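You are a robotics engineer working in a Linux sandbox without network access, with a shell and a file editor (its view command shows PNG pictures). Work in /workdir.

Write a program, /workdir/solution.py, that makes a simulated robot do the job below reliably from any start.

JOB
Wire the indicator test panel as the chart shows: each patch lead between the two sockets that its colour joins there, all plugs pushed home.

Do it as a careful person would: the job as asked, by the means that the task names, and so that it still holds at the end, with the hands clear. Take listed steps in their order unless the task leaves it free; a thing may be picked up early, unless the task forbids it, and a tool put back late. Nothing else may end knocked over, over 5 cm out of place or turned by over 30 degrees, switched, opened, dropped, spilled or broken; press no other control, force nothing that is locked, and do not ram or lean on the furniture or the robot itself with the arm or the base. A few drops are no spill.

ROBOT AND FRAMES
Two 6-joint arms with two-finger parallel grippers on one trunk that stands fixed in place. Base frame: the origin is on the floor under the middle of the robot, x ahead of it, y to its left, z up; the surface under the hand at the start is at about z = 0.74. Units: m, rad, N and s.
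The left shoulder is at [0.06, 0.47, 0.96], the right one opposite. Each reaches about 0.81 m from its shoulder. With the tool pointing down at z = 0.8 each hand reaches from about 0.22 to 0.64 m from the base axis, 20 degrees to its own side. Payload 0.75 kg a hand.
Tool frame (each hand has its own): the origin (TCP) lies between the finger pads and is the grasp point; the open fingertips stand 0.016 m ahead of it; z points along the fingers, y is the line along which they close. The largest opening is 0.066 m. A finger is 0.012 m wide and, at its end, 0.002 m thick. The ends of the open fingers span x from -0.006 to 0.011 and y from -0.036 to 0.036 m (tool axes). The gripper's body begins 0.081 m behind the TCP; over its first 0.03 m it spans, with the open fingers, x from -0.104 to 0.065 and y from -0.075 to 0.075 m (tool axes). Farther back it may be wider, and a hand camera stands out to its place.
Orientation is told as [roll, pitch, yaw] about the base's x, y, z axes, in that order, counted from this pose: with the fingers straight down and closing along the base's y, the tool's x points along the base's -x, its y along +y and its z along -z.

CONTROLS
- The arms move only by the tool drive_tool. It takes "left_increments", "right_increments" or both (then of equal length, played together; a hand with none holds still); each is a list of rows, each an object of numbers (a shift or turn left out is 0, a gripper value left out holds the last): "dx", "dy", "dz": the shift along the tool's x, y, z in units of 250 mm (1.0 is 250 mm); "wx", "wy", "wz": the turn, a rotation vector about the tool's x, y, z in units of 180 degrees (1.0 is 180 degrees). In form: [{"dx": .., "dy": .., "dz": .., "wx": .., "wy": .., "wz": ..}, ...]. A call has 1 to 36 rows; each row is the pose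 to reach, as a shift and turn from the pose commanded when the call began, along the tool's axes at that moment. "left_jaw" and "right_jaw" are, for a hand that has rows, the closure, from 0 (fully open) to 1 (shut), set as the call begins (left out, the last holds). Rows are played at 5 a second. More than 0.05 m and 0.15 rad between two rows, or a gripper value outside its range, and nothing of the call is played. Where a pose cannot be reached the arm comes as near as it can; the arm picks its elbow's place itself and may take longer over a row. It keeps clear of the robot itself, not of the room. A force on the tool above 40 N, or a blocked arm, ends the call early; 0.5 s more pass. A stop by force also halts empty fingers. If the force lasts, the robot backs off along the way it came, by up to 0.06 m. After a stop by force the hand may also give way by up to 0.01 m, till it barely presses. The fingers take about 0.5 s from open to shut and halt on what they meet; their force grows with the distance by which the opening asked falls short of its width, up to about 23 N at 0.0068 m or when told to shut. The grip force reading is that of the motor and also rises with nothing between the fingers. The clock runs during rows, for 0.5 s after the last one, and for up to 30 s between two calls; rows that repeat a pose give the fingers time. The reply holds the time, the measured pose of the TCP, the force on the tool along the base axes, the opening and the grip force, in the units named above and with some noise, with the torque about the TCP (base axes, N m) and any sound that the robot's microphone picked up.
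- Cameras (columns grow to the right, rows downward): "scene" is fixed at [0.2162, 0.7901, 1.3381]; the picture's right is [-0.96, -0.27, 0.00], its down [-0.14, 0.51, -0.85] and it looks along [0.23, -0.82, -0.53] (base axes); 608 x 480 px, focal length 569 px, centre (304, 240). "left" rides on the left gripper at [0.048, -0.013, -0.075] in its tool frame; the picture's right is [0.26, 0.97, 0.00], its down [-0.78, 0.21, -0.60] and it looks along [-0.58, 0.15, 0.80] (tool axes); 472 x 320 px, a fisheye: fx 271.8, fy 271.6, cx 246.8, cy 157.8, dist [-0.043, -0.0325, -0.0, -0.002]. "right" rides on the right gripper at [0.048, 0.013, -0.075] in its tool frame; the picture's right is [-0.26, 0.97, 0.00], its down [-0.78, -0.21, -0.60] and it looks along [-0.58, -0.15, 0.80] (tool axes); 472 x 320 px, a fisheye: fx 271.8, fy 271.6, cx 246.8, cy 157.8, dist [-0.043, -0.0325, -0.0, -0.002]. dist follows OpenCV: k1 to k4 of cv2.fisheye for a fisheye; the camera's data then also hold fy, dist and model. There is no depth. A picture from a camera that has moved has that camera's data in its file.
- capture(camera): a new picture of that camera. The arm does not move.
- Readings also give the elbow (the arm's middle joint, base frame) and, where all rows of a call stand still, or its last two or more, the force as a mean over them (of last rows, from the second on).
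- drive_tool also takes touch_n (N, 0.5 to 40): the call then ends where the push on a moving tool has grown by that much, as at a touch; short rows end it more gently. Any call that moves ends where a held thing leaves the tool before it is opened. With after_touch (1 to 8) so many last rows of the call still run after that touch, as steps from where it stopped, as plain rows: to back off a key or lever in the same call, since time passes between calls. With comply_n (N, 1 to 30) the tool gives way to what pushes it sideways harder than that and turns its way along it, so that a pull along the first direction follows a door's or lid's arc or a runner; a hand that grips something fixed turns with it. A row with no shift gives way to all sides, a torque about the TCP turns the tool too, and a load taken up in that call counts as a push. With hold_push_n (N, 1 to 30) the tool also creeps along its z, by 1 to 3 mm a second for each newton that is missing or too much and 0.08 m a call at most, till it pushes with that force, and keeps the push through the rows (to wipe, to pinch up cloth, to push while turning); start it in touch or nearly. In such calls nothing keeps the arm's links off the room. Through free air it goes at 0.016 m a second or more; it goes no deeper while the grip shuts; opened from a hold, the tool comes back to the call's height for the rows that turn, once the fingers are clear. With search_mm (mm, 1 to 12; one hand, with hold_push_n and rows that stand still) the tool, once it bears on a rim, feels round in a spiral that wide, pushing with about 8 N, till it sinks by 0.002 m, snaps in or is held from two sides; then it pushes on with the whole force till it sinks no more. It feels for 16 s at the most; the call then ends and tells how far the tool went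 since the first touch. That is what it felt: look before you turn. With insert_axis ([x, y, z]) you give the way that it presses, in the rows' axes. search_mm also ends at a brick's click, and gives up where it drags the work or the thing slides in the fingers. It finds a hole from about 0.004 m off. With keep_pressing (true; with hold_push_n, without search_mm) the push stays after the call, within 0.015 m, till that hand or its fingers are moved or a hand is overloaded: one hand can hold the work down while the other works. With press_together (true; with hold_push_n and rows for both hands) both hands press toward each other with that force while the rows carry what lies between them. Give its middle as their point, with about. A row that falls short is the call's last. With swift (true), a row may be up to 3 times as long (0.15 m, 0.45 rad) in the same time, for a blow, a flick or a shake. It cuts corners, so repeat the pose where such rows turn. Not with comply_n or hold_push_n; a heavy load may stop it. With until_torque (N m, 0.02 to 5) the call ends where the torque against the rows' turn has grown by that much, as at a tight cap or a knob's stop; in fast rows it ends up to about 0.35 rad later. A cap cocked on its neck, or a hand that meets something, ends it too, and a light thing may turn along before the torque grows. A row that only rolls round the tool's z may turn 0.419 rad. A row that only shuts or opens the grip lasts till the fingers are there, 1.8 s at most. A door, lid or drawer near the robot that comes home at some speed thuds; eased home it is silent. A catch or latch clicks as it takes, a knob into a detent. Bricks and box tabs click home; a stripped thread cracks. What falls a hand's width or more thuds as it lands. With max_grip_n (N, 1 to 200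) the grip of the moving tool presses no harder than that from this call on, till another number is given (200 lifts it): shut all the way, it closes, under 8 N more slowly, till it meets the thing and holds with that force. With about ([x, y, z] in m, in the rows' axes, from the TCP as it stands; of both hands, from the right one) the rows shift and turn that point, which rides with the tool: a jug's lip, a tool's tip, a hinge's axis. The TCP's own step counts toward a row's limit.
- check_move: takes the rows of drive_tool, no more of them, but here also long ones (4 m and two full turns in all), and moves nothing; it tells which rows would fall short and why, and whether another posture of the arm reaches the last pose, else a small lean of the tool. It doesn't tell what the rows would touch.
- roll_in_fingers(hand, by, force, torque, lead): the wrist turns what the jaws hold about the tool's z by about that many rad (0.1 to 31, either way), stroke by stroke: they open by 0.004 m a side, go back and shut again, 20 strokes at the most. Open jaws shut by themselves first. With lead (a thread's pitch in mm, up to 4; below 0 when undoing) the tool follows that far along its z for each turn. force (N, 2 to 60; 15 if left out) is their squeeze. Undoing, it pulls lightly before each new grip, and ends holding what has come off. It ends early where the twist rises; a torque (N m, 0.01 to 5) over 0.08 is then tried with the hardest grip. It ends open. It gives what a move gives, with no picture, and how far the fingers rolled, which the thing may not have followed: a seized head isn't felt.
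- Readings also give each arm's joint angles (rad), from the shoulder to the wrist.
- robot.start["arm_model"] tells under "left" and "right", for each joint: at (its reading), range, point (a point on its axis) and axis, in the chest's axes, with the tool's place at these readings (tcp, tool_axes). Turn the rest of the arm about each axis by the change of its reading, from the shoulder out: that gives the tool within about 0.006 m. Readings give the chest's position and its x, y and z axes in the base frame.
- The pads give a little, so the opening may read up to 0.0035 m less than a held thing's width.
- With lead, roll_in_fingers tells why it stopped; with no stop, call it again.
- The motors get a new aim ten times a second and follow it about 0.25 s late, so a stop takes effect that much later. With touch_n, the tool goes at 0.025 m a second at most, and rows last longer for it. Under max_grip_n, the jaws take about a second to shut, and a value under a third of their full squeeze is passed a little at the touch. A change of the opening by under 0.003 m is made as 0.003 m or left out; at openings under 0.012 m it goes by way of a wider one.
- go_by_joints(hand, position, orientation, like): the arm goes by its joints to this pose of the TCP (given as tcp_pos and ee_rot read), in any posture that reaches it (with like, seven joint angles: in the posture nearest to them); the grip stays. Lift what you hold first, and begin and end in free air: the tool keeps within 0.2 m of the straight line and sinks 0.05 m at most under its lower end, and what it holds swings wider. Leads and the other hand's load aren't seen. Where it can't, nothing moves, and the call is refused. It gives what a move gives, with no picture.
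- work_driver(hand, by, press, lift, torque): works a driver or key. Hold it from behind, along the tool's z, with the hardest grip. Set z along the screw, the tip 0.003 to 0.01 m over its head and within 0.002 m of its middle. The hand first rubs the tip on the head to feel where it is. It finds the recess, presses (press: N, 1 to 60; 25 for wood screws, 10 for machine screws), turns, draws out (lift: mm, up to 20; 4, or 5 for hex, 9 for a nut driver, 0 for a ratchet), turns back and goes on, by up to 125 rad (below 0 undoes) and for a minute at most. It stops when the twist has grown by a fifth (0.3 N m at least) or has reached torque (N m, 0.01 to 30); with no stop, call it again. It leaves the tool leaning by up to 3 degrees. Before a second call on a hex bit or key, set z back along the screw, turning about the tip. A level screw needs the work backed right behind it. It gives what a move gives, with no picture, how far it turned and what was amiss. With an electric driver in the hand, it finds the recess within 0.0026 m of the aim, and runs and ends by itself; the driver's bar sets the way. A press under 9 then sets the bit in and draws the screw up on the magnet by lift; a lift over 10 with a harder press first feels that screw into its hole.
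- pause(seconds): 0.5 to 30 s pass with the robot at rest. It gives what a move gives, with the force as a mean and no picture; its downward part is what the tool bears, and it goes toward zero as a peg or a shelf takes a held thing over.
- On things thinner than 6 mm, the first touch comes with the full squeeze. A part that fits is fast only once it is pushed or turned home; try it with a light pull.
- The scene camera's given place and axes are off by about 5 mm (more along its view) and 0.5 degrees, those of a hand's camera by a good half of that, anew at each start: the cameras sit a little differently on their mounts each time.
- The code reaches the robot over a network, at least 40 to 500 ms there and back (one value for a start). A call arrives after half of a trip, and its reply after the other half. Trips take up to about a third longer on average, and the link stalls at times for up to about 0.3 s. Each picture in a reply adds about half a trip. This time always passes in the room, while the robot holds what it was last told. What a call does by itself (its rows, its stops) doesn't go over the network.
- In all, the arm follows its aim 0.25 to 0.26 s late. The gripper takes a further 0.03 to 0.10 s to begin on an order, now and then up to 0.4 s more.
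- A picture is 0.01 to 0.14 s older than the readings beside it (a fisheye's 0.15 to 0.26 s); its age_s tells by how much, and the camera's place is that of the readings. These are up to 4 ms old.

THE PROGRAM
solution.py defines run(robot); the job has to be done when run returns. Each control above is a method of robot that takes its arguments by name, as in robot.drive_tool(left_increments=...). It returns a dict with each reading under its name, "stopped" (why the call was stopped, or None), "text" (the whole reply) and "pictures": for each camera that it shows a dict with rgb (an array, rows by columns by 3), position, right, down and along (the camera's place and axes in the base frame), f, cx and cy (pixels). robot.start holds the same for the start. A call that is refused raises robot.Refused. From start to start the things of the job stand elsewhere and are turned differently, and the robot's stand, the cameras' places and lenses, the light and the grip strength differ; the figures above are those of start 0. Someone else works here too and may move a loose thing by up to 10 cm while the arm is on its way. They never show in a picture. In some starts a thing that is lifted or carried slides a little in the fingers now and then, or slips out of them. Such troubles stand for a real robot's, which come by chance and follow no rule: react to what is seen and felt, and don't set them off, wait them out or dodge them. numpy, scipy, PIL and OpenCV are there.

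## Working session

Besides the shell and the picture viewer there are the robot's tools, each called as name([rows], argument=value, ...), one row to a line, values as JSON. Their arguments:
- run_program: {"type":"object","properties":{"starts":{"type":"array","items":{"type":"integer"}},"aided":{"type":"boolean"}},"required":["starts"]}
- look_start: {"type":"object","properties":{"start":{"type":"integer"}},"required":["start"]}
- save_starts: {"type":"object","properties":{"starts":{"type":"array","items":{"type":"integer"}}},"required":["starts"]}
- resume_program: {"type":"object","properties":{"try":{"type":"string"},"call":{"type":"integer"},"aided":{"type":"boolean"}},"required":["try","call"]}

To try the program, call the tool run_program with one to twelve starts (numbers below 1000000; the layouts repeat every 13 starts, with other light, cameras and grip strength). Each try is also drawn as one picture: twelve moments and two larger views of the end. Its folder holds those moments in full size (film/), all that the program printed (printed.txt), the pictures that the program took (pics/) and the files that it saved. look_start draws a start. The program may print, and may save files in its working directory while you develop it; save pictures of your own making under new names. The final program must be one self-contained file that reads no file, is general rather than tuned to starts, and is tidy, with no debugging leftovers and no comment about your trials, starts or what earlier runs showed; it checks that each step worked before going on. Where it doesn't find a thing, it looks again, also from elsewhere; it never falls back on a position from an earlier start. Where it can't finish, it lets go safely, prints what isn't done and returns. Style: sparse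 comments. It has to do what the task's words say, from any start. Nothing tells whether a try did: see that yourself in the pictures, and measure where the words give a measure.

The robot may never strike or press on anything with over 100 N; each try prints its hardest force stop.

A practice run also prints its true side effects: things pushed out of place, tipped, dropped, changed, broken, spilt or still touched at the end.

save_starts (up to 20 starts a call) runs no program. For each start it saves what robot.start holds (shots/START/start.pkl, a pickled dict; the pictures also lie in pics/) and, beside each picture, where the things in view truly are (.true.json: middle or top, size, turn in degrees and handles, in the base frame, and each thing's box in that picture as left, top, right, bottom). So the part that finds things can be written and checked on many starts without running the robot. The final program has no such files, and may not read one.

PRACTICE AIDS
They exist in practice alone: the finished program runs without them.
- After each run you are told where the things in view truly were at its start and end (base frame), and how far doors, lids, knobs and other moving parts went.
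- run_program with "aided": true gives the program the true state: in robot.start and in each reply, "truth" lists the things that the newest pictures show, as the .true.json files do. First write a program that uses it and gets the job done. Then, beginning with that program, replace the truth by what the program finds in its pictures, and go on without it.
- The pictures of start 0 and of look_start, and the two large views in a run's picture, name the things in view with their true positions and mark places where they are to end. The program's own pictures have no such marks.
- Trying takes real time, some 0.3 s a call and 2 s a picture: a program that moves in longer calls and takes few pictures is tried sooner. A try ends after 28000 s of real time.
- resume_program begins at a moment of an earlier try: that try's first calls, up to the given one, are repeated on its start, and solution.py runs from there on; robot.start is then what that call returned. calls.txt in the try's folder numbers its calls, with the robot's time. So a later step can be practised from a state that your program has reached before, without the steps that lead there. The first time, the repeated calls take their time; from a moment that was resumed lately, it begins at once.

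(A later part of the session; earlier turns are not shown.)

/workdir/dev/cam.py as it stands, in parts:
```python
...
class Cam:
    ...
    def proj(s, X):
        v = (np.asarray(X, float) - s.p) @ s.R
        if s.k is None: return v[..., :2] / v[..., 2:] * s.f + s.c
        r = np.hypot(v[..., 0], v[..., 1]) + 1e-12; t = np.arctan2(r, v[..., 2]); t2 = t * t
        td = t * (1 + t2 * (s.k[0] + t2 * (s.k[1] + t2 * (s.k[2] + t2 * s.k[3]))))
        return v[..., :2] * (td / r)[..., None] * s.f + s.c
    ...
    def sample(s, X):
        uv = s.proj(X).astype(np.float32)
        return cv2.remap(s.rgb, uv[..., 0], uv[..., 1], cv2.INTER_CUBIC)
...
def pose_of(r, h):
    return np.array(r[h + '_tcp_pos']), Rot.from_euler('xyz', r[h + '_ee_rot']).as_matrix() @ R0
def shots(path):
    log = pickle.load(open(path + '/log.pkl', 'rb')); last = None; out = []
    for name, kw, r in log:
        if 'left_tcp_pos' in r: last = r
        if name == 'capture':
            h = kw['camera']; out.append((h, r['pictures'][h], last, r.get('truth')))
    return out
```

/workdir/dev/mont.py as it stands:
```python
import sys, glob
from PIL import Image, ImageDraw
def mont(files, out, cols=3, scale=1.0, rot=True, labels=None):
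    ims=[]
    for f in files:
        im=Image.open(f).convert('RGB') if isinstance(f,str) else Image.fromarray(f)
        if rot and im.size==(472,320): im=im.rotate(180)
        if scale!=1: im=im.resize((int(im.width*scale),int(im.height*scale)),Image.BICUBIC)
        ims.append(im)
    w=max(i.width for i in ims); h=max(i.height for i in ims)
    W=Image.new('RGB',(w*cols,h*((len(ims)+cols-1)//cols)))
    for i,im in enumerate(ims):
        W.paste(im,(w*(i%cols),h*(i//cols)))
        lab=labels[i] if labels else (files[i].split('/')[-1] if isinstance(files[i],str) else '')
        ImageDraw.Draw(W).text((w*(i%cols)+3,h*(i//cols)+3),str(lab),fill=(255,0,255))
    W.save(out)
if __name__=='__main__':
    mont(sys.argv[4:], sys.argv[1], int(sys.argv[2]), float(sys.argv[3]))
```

View /workdir/view/m.png

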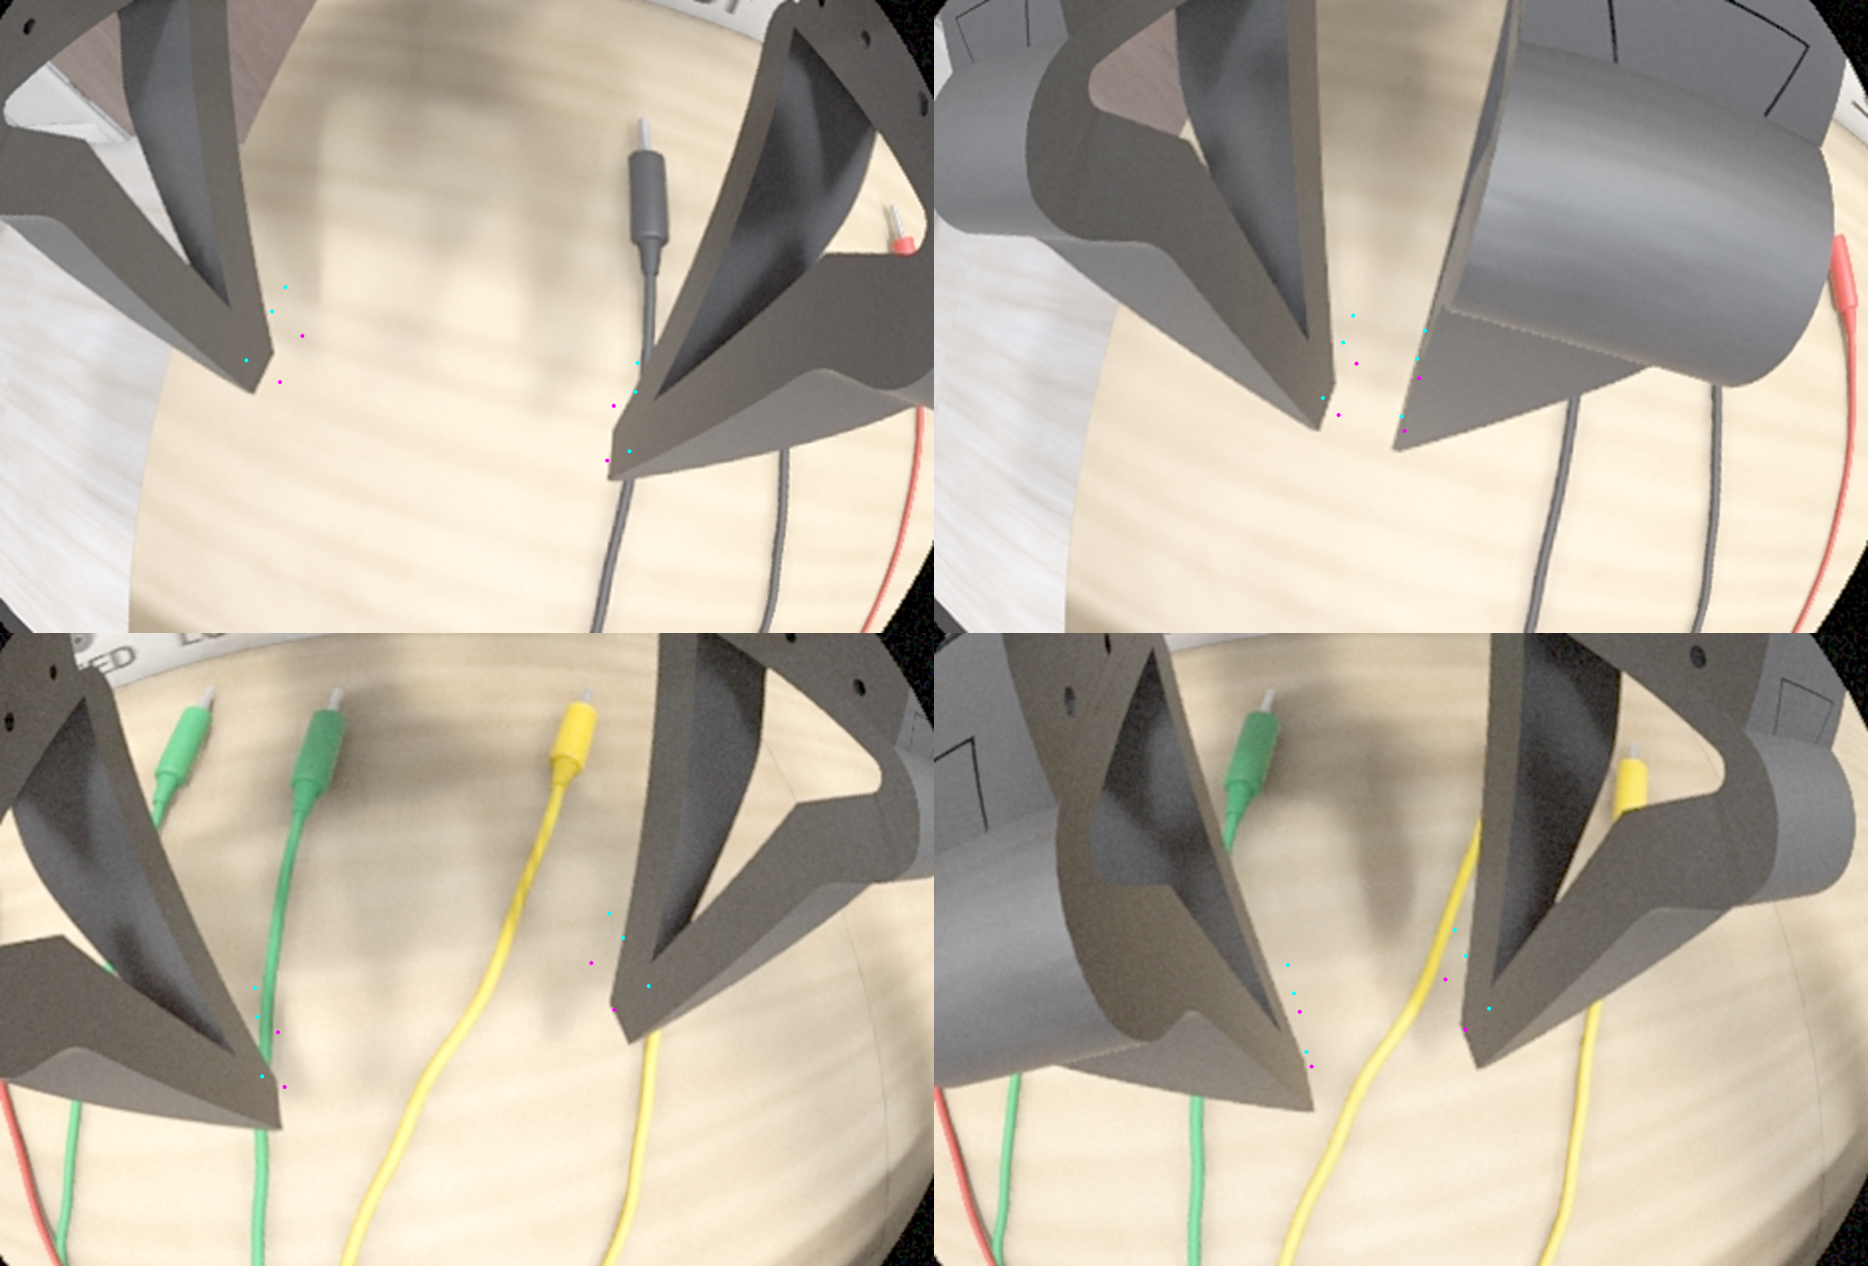

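```bash
cd /workdir; cat > dev/fit_finger.py <<'EOF'
import sys; sys.path.insert(0,'dev')
from cam import *
from mont import mont
from scipy.optimize import least_squares
from scipy.ndimage import gaussian_filter1d
np.set_printoptions(precision=4,suppress=True,linewidth=160)
def search(img, uv, n, rng):
    t=np.arange(-rng-2,rng+2.01,0.5)
    P=(uv[:,None]+n[:,None]*t[:,None]).astype(np.float32)
    v=cv2.remap(img,P[...,0],P[...,1],cv2.INTER_LINEAR,borderMode=cv2.BORDER_REPLICATE)
    g=gaussian_filter1d(v,1.5,axis=1,order=1)*2
    i=np.argmax(g[:,4:-4],1)+4; k=np.arange(len(uv))
    a,b,c=g[k,i-1],g[k,i],g[k,i+1]
    return t[i]+0.5*np.clip(0.5*(a-c)/np.minimum(a-2*b+c,-1e-9),-1,1), b
data=[]; ids={}
for s in (1,2,4,5,9,10):
  for h in ('left','right'):
    S=[x for x in shots(f'runs/003_start{s}') if x[0]==h]
    ids[(s,h)]=len(ids)
    for j,(_,p,r,_t) in enumerate(S[-4:]):
        c=Cam(p); tp,tR=pose_of(r,h); c.p=tR.T@(c.p-tp); c.R=tR.T@c.R
        g=p['rgb'].astype(np.float32).mean(2)
        if j==0: g=np.max([cv2.GaussianBlur(x[1]['rgb'].astype(np.float32).mean(2),(0,0),0.5) for x in S[:-3]],0)
        data.append((ids[(s,h)],h,c,np.minimum(g,150),r[h+'_width']))
def segs(m):
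    xa,xb,zt,xc,xd,yd,ya,yb,yc,zb=m
    A=np.array([xa,ya,zt]);B=np.array([xb,yb,zb]);C=np.array([xc,yc,-0.02]);D=np.array([xd,yd,-0.005])
    return [(B,C,12),(A,B,5),(D,A,10)]
def pts(m,d,w,c,h):
    c2=Cam.__new__(Cam); c2.__dict__=dict(c.__dict__); c2.p=c.p+d[:3]; c2.R=Rot.from_rotvec(d[3:]).as_matrix()@c.R
    U=[];N=[]
    for sy in (1,-1):
        near = sy*c.p[1]>0
        for k,(a,b,n) in enumerate(segs(m)):
            if near and w<0.04 and k<2: continue
            t=np.linspace(0.15,0.85,n)[:,None]; X=a+(b-a)*t; X2=X+(b-a)*0.01
            f=lambda X:c2.proj((X+[0,w/2,0])*[1,sy,1])
            u=f(X); tg=f(X2)-u; tg/=np.linalg.norm(tg,axis=1,keepdims=True)
            U.append(u);N.append(np.c_[tg[:,1],-tg[:,0]]*sy)
    return np.vstack(U),np.vstack(N)
m=np.array([0.011,-0.001,0.016,-0.012,0.014,0.012,0.001,0,0,0.016]); D=np.zeros((len(ids),6))
for it,rng in enumerate((16,14,10,6,4,2,2)):
    obs=[]
    for i,h,c,g,w in data:
        u,n=pts(m,D[i],w,c,h); o,st=search(g,u,n,rng); obs.append((u+n*o[:,None],n,st>6))
    def res(x):
        m=x[:10];D=x[10:].reshape(-1,6); R=[]
        for (i,h,c,g,w),(q,n,ok) in zip(data,obs):
            u,_=pts(m,D[i],w,c,h); R.append((((u-q)*n).sum(1))[ok])
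        return np.concatenate(R+[(D/np.r_[[0.002]*3,[0.004]*3]).ravel()*0.4,[(m[2]-0.016)/0.0002,(m[9]-0.016)/0.0002,m[7]/0.0005,m[8]/0.0005]])
    r=least_squares(res,np.r_[m,D.ravel()],loss='soft_l1',f_scale=max(0.3,rng/10),x_scale=0.001,max_nfev=8)
    m=r.x[:10];D=r.x[10:].reshape(-1,6); print(rng,m,np.median(np.abs(r.fun)))
print(np.c_[D[:,:3]*1000,np.degrees(D[:,3:])].round(2)); print(D.mean(0))
ims=[]
for k in (0,3,4,7,32,38):
    i,h,c,g,w=data[k]; im=cv2.cvtColor(cv2.resize((g*1.6).astype(np.uint8),None,fx=2,fy=2),cv2.COLOR_GRAY2RGB)
    for u in pts(m,D[i],w,c,h)[0]: cv2.circle(im,tuple(int(round(a*2+.5)) for a in u),2,(255,0,255),-1)
    ims.append(im[::-1,::-1].copy())
mont(ims,'view/m.png',3,0.66)
pickle.dump((m,D,ids),open('dev/finger.pkl','wb'))
EOF
time python3 dev/fit_finger.py
```

```text
16 [ 0.0066 -0.0013  0.0158 -0.0113  0.0174  0.0116  0.0035  0.0017  0.0025  0.0156] 2.67895098598349
14 [ 0.0082 -0.0076  0.0159  0.0062  0.0149  0.0121  0.0032  0.0007  0.0025  0.0156] 1.4935644518129085
10 [ 0.0064 -0.0066  0.0157  0.0043  0.0146  0.0119  0.003   0.0018  0.0027  0.0158] 1.1658335747356825
6 [ 0.0047 -0.0047  0.0162  0.0033  0.0156  0.0118  0.0048  0.0009  0.0032  0.0159] 0.7358327436430105
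4 [ 0.0048 -0.0039  0.0159  0.0032  0.0152  0.012   0.0043  0.0005  0.0035  0.016 ] 0.6315036065408574
2 [ 0.0046 -0.0037  0.016   0.0031  0.0153  0.012   0.0042  0.0003  0.0038  0.016 ] 0.41129208853735605
2 [ 0.0045 -0.0033  0.016   0.0031  0.0153  0.0115  0.0042  0.0002  0.004   0.016 ] 0.3829664760952213
[[-1.02  2.7   3.67 -0.03  0.02  0.07]
 [-3.45  0.95  2.91 -0.06 -0.01  0.04]
 [-5.48  1.66 14.01 -0.06 -0.03  0.13]
 [ 4.38 -0.73  0.95 -0.14  0.02  0.12]
 [-4.74 -1.12 -1.91  0.03 -0.02 -0.04]
 [ 6.94 -2.04 -5.21  0.01  0.02  0.  ]
 [-1.14  2.54  8.74 -0.02  0.02 -0.02]
 [-7.59  4.69  0.76  0.05 -0.01 -0.07]
 [-5.85 -1.39  4.42 -0.01 -0.01  0.03]
 [12.39 -0.15 -0.16  0.07  0.05 -0.  ]
 [-1.43  3.82 12.81  0.05  0.03 -0.13]
 [ 1.89  3.76  6.98 -0.08  0.07  0.11]]
[-0.0004  0.0012  0.004  -0.0003  0.0002  0.0004]
real	0m55.835s
user	0m58.309s
sys	0m0.203s
```

View /workdir/view/m.png

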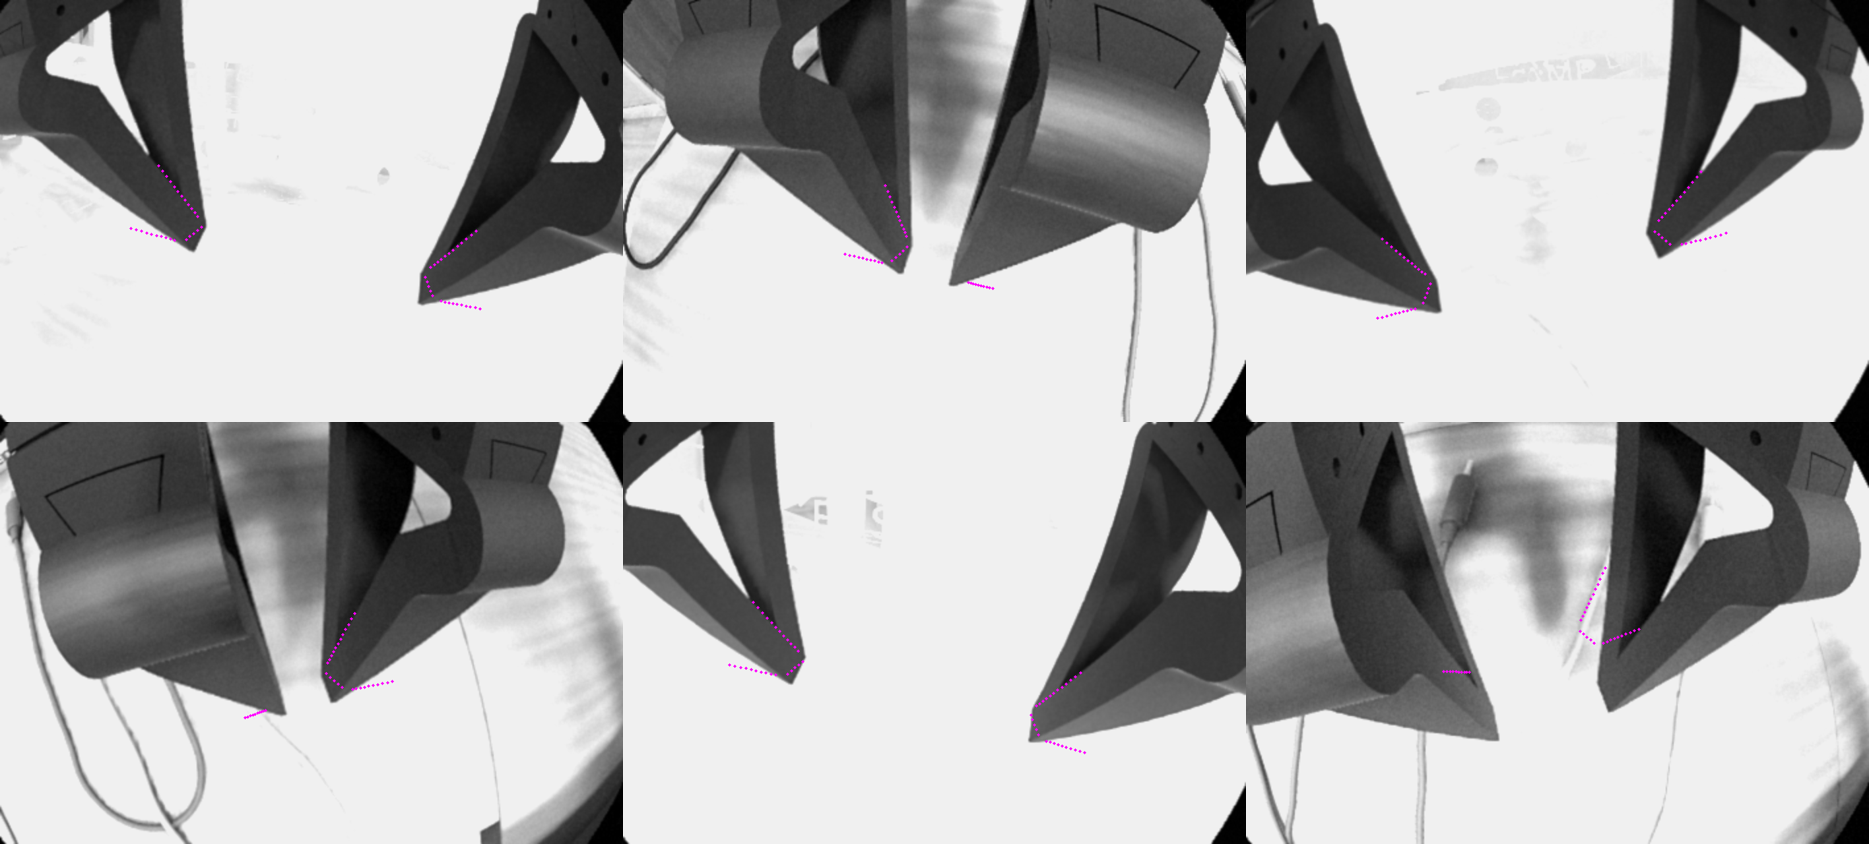

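```bash
cd /workdir; python3 - <<'EOF'
s=open('dev/fit_finger.py').read()
s=s.replace("U.append(u);N.append(np.c_[tg[:,1],-tg[:,0]]*sy)","n_=np.c_[tg[:,1],-tg[:,0]]; n_*=np.sign(((u-f(np.array([[0.006,0.003,0.0]])))*n_).sum()); U.append(u);N.append(n_)")
s=s.replace("m=np.array([0.011,-0.001,0.016,-0.012,0.014,0.012,0.001,0,0,0.016])","m=np.array([0.011,-0.001,0.016,-0.012,0.012,0.012,0.001,0,0,0.016])")
s=s.replace("(16,14,10,6,4,2,2)","(18,14,10,6,3,2)")
open('dev/fit_finger.py','w').write(s)
EOF
time python3 dev/fit_finger.py
```

```text
18 [ 0.0092 -0.0012  0.0166 -0.0133  0.0124  0.0124  0.0002 -0.0002  0.0029  0.016 ] 0.5175641628219574
14 [ 0.0088 -0.0012  0.0165 -0.0139  0.0123  0.0118  0.0003 -0.0001  0.0034  0.0158] 0.2521573424694483
10 [ 0.0084 -0.0015  0.0165 -0.0143  0.0119  0.0118  0.0003 -0.0001  0.0034  0.0156] 0.240178269850034
6 [ 0.0082 -0.0016  0.0168 -0.0146  0.0119  0.0119  0.0003 -0.0001  0.0035  0.0157] 0.22531745768321826
3 [ 0.008  -0.0018  0.017  -0.015   0.0117  0.0119  0.0003 -0.0001  0.0035  0.0159] 0.21724215259180968
2 [ 0.008  -0.0018  0.017  -0.015   0.0117  0.0119  0.0003 -0.0001  0.0035  0.0159] 0.21402019581224466
[[ 1.29  3.15  1.79  0.05 -0.02  0.31]
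 [-0.55  1.21 -1.76 -0.14 -0.01  0.2 ]
 [-4.02  5.8   1.82  0.15 -0.04  0.26]
 [ 0.47  2.78 -0.21 -0.03 -0.05  0.32]
 [-4.19 -0.71 -1.55  0.46  0.04  0.38]
 [ 0.51  1.47 -1.75 -0.11 -0.    0.05]
 [ 3.7   2.   -3.51 -0.34  0.36  0.06]
 [ 1.3  -0.43 -2.24 -0.18  0.42 -0.43]
 [-4.41 -2.07  7.25 -0.69 -0.37 -0.02]
 [-7.33 -0.36  1.8   0.26 -0.02  0.42]
 [ 0.5  -0.44 -5.29 -0.15 -0.15 -0.04]
 [ 7.52  3.83 -6.11 -0.06  0.06 -0.13]]
[-0.0004  0.0014 -0.0008 -0.0012  0.0003  0.002 ]
real	1m8.019s
user	1m10.538s
sys	0m0.277s
```

View /workdir/view/m.png

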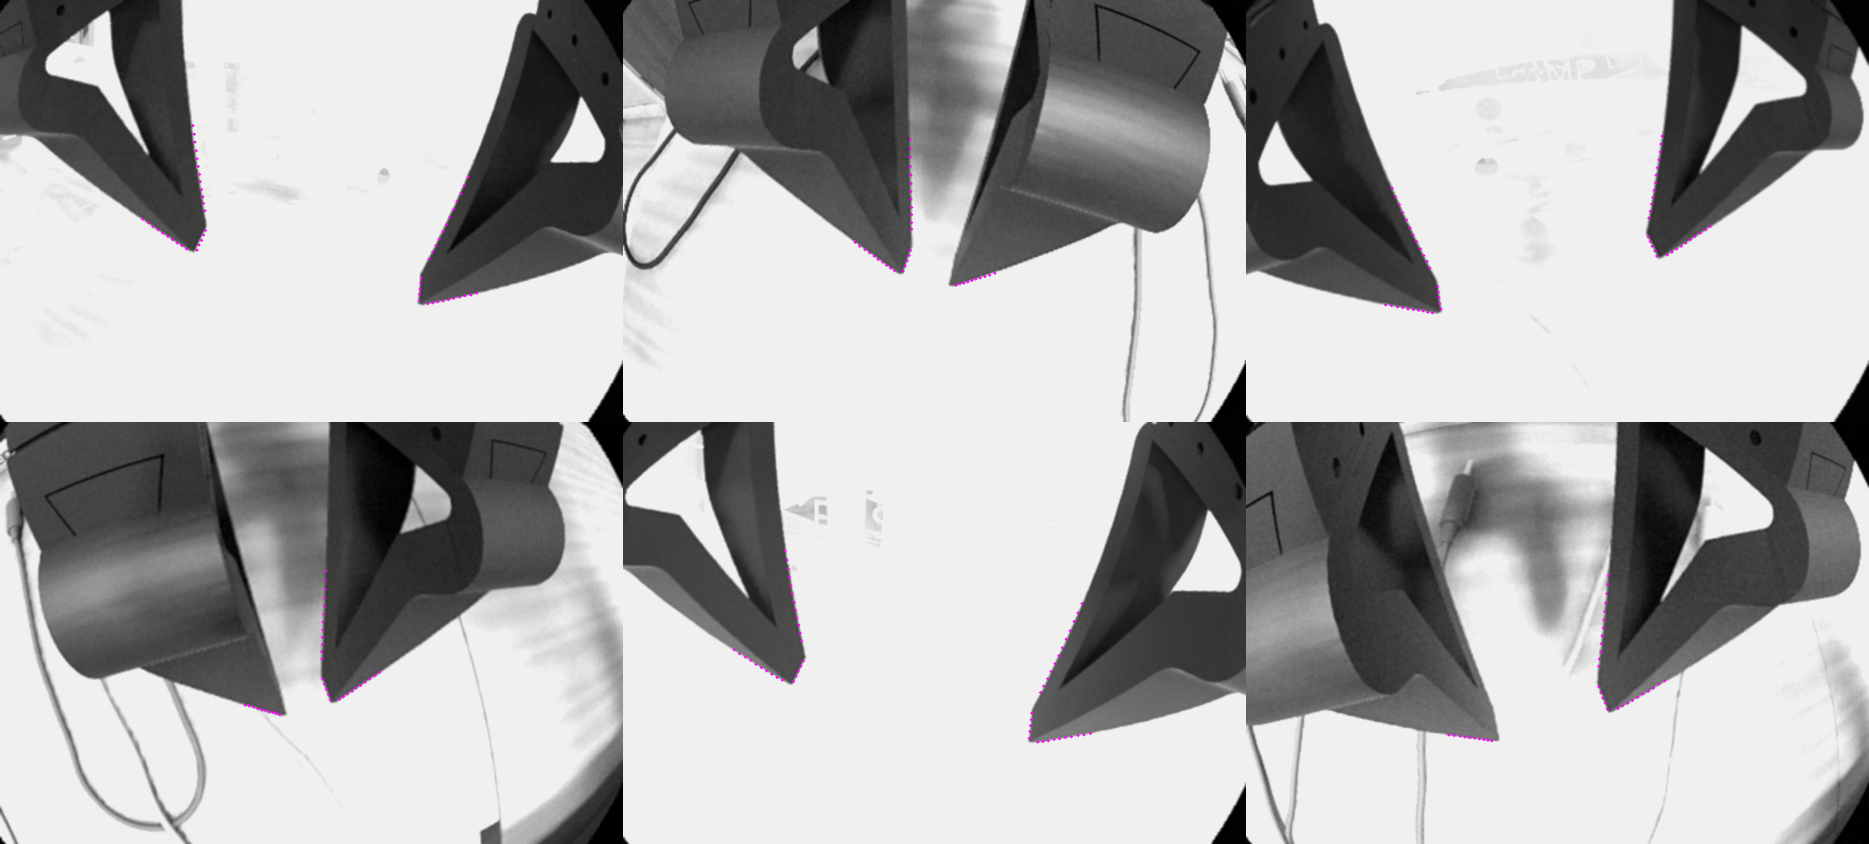

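```bash
cd /workdir; python3 - <<'EOF'
import sys; sys.path.insert(0,'dev')
from cam import *
from mont import mont
m,D,ids=pickle.load(open('dev/finger.pkl','rb'))
ims=[]
s=9;h='left'
S=[x for x in shots(f'runs/003_start{s}') if x[0]==h]
for j,sy,off in ((-4,-1,0),(-1,1,0),(-4,1,0)):
    _,p,r,_t=S[j]; c=Cam(p); tp,tR=pose_of(r,h); d=D[ids[(s,h)]]; c.p=tR.T@(c.p-tp)+d[:3]; c.R=Rot.from_rotvec(d[3:]).as_matrix()@tR.T@c.R
    w=r[h+'_width']; c.rgb=np.clip((p['rgb']/255.)**0.5*255,0,255).astype(np.uint8)
    xs=np.arange(-0.05,0.05,0.0002); zs=np.arange(-0.09,0.03,0.0002)
    im=c.sample(np.stack(np.broadcast_arrays(xs[None],sy*(w/2+off),zs[:,None]),-1)).copy()
    for x in np.arange(-0.04,0.05,0.01):
        u=int(round((x+0.05)*5000)); cv2.line(im,(u,0),(u,600),(255,0,255)); cv2.putText(im,'%d'%round(x*1000),(u+2,590),0,0.4,(0,0,255))
    for z in np.arange(-0.08,0.03,0.01):
        v=int(round((z+0.09)*5000)); cv2.line(im,(0,v),(500,v),(255,0,255)); cv2.putText(im,'%d'%round(z*1000),(2,v-2),0,0.4,(0,0,255))
    ims.append(im)
mont(ims,'view/m.png',3)
EOF
```

```text
(no output)
```

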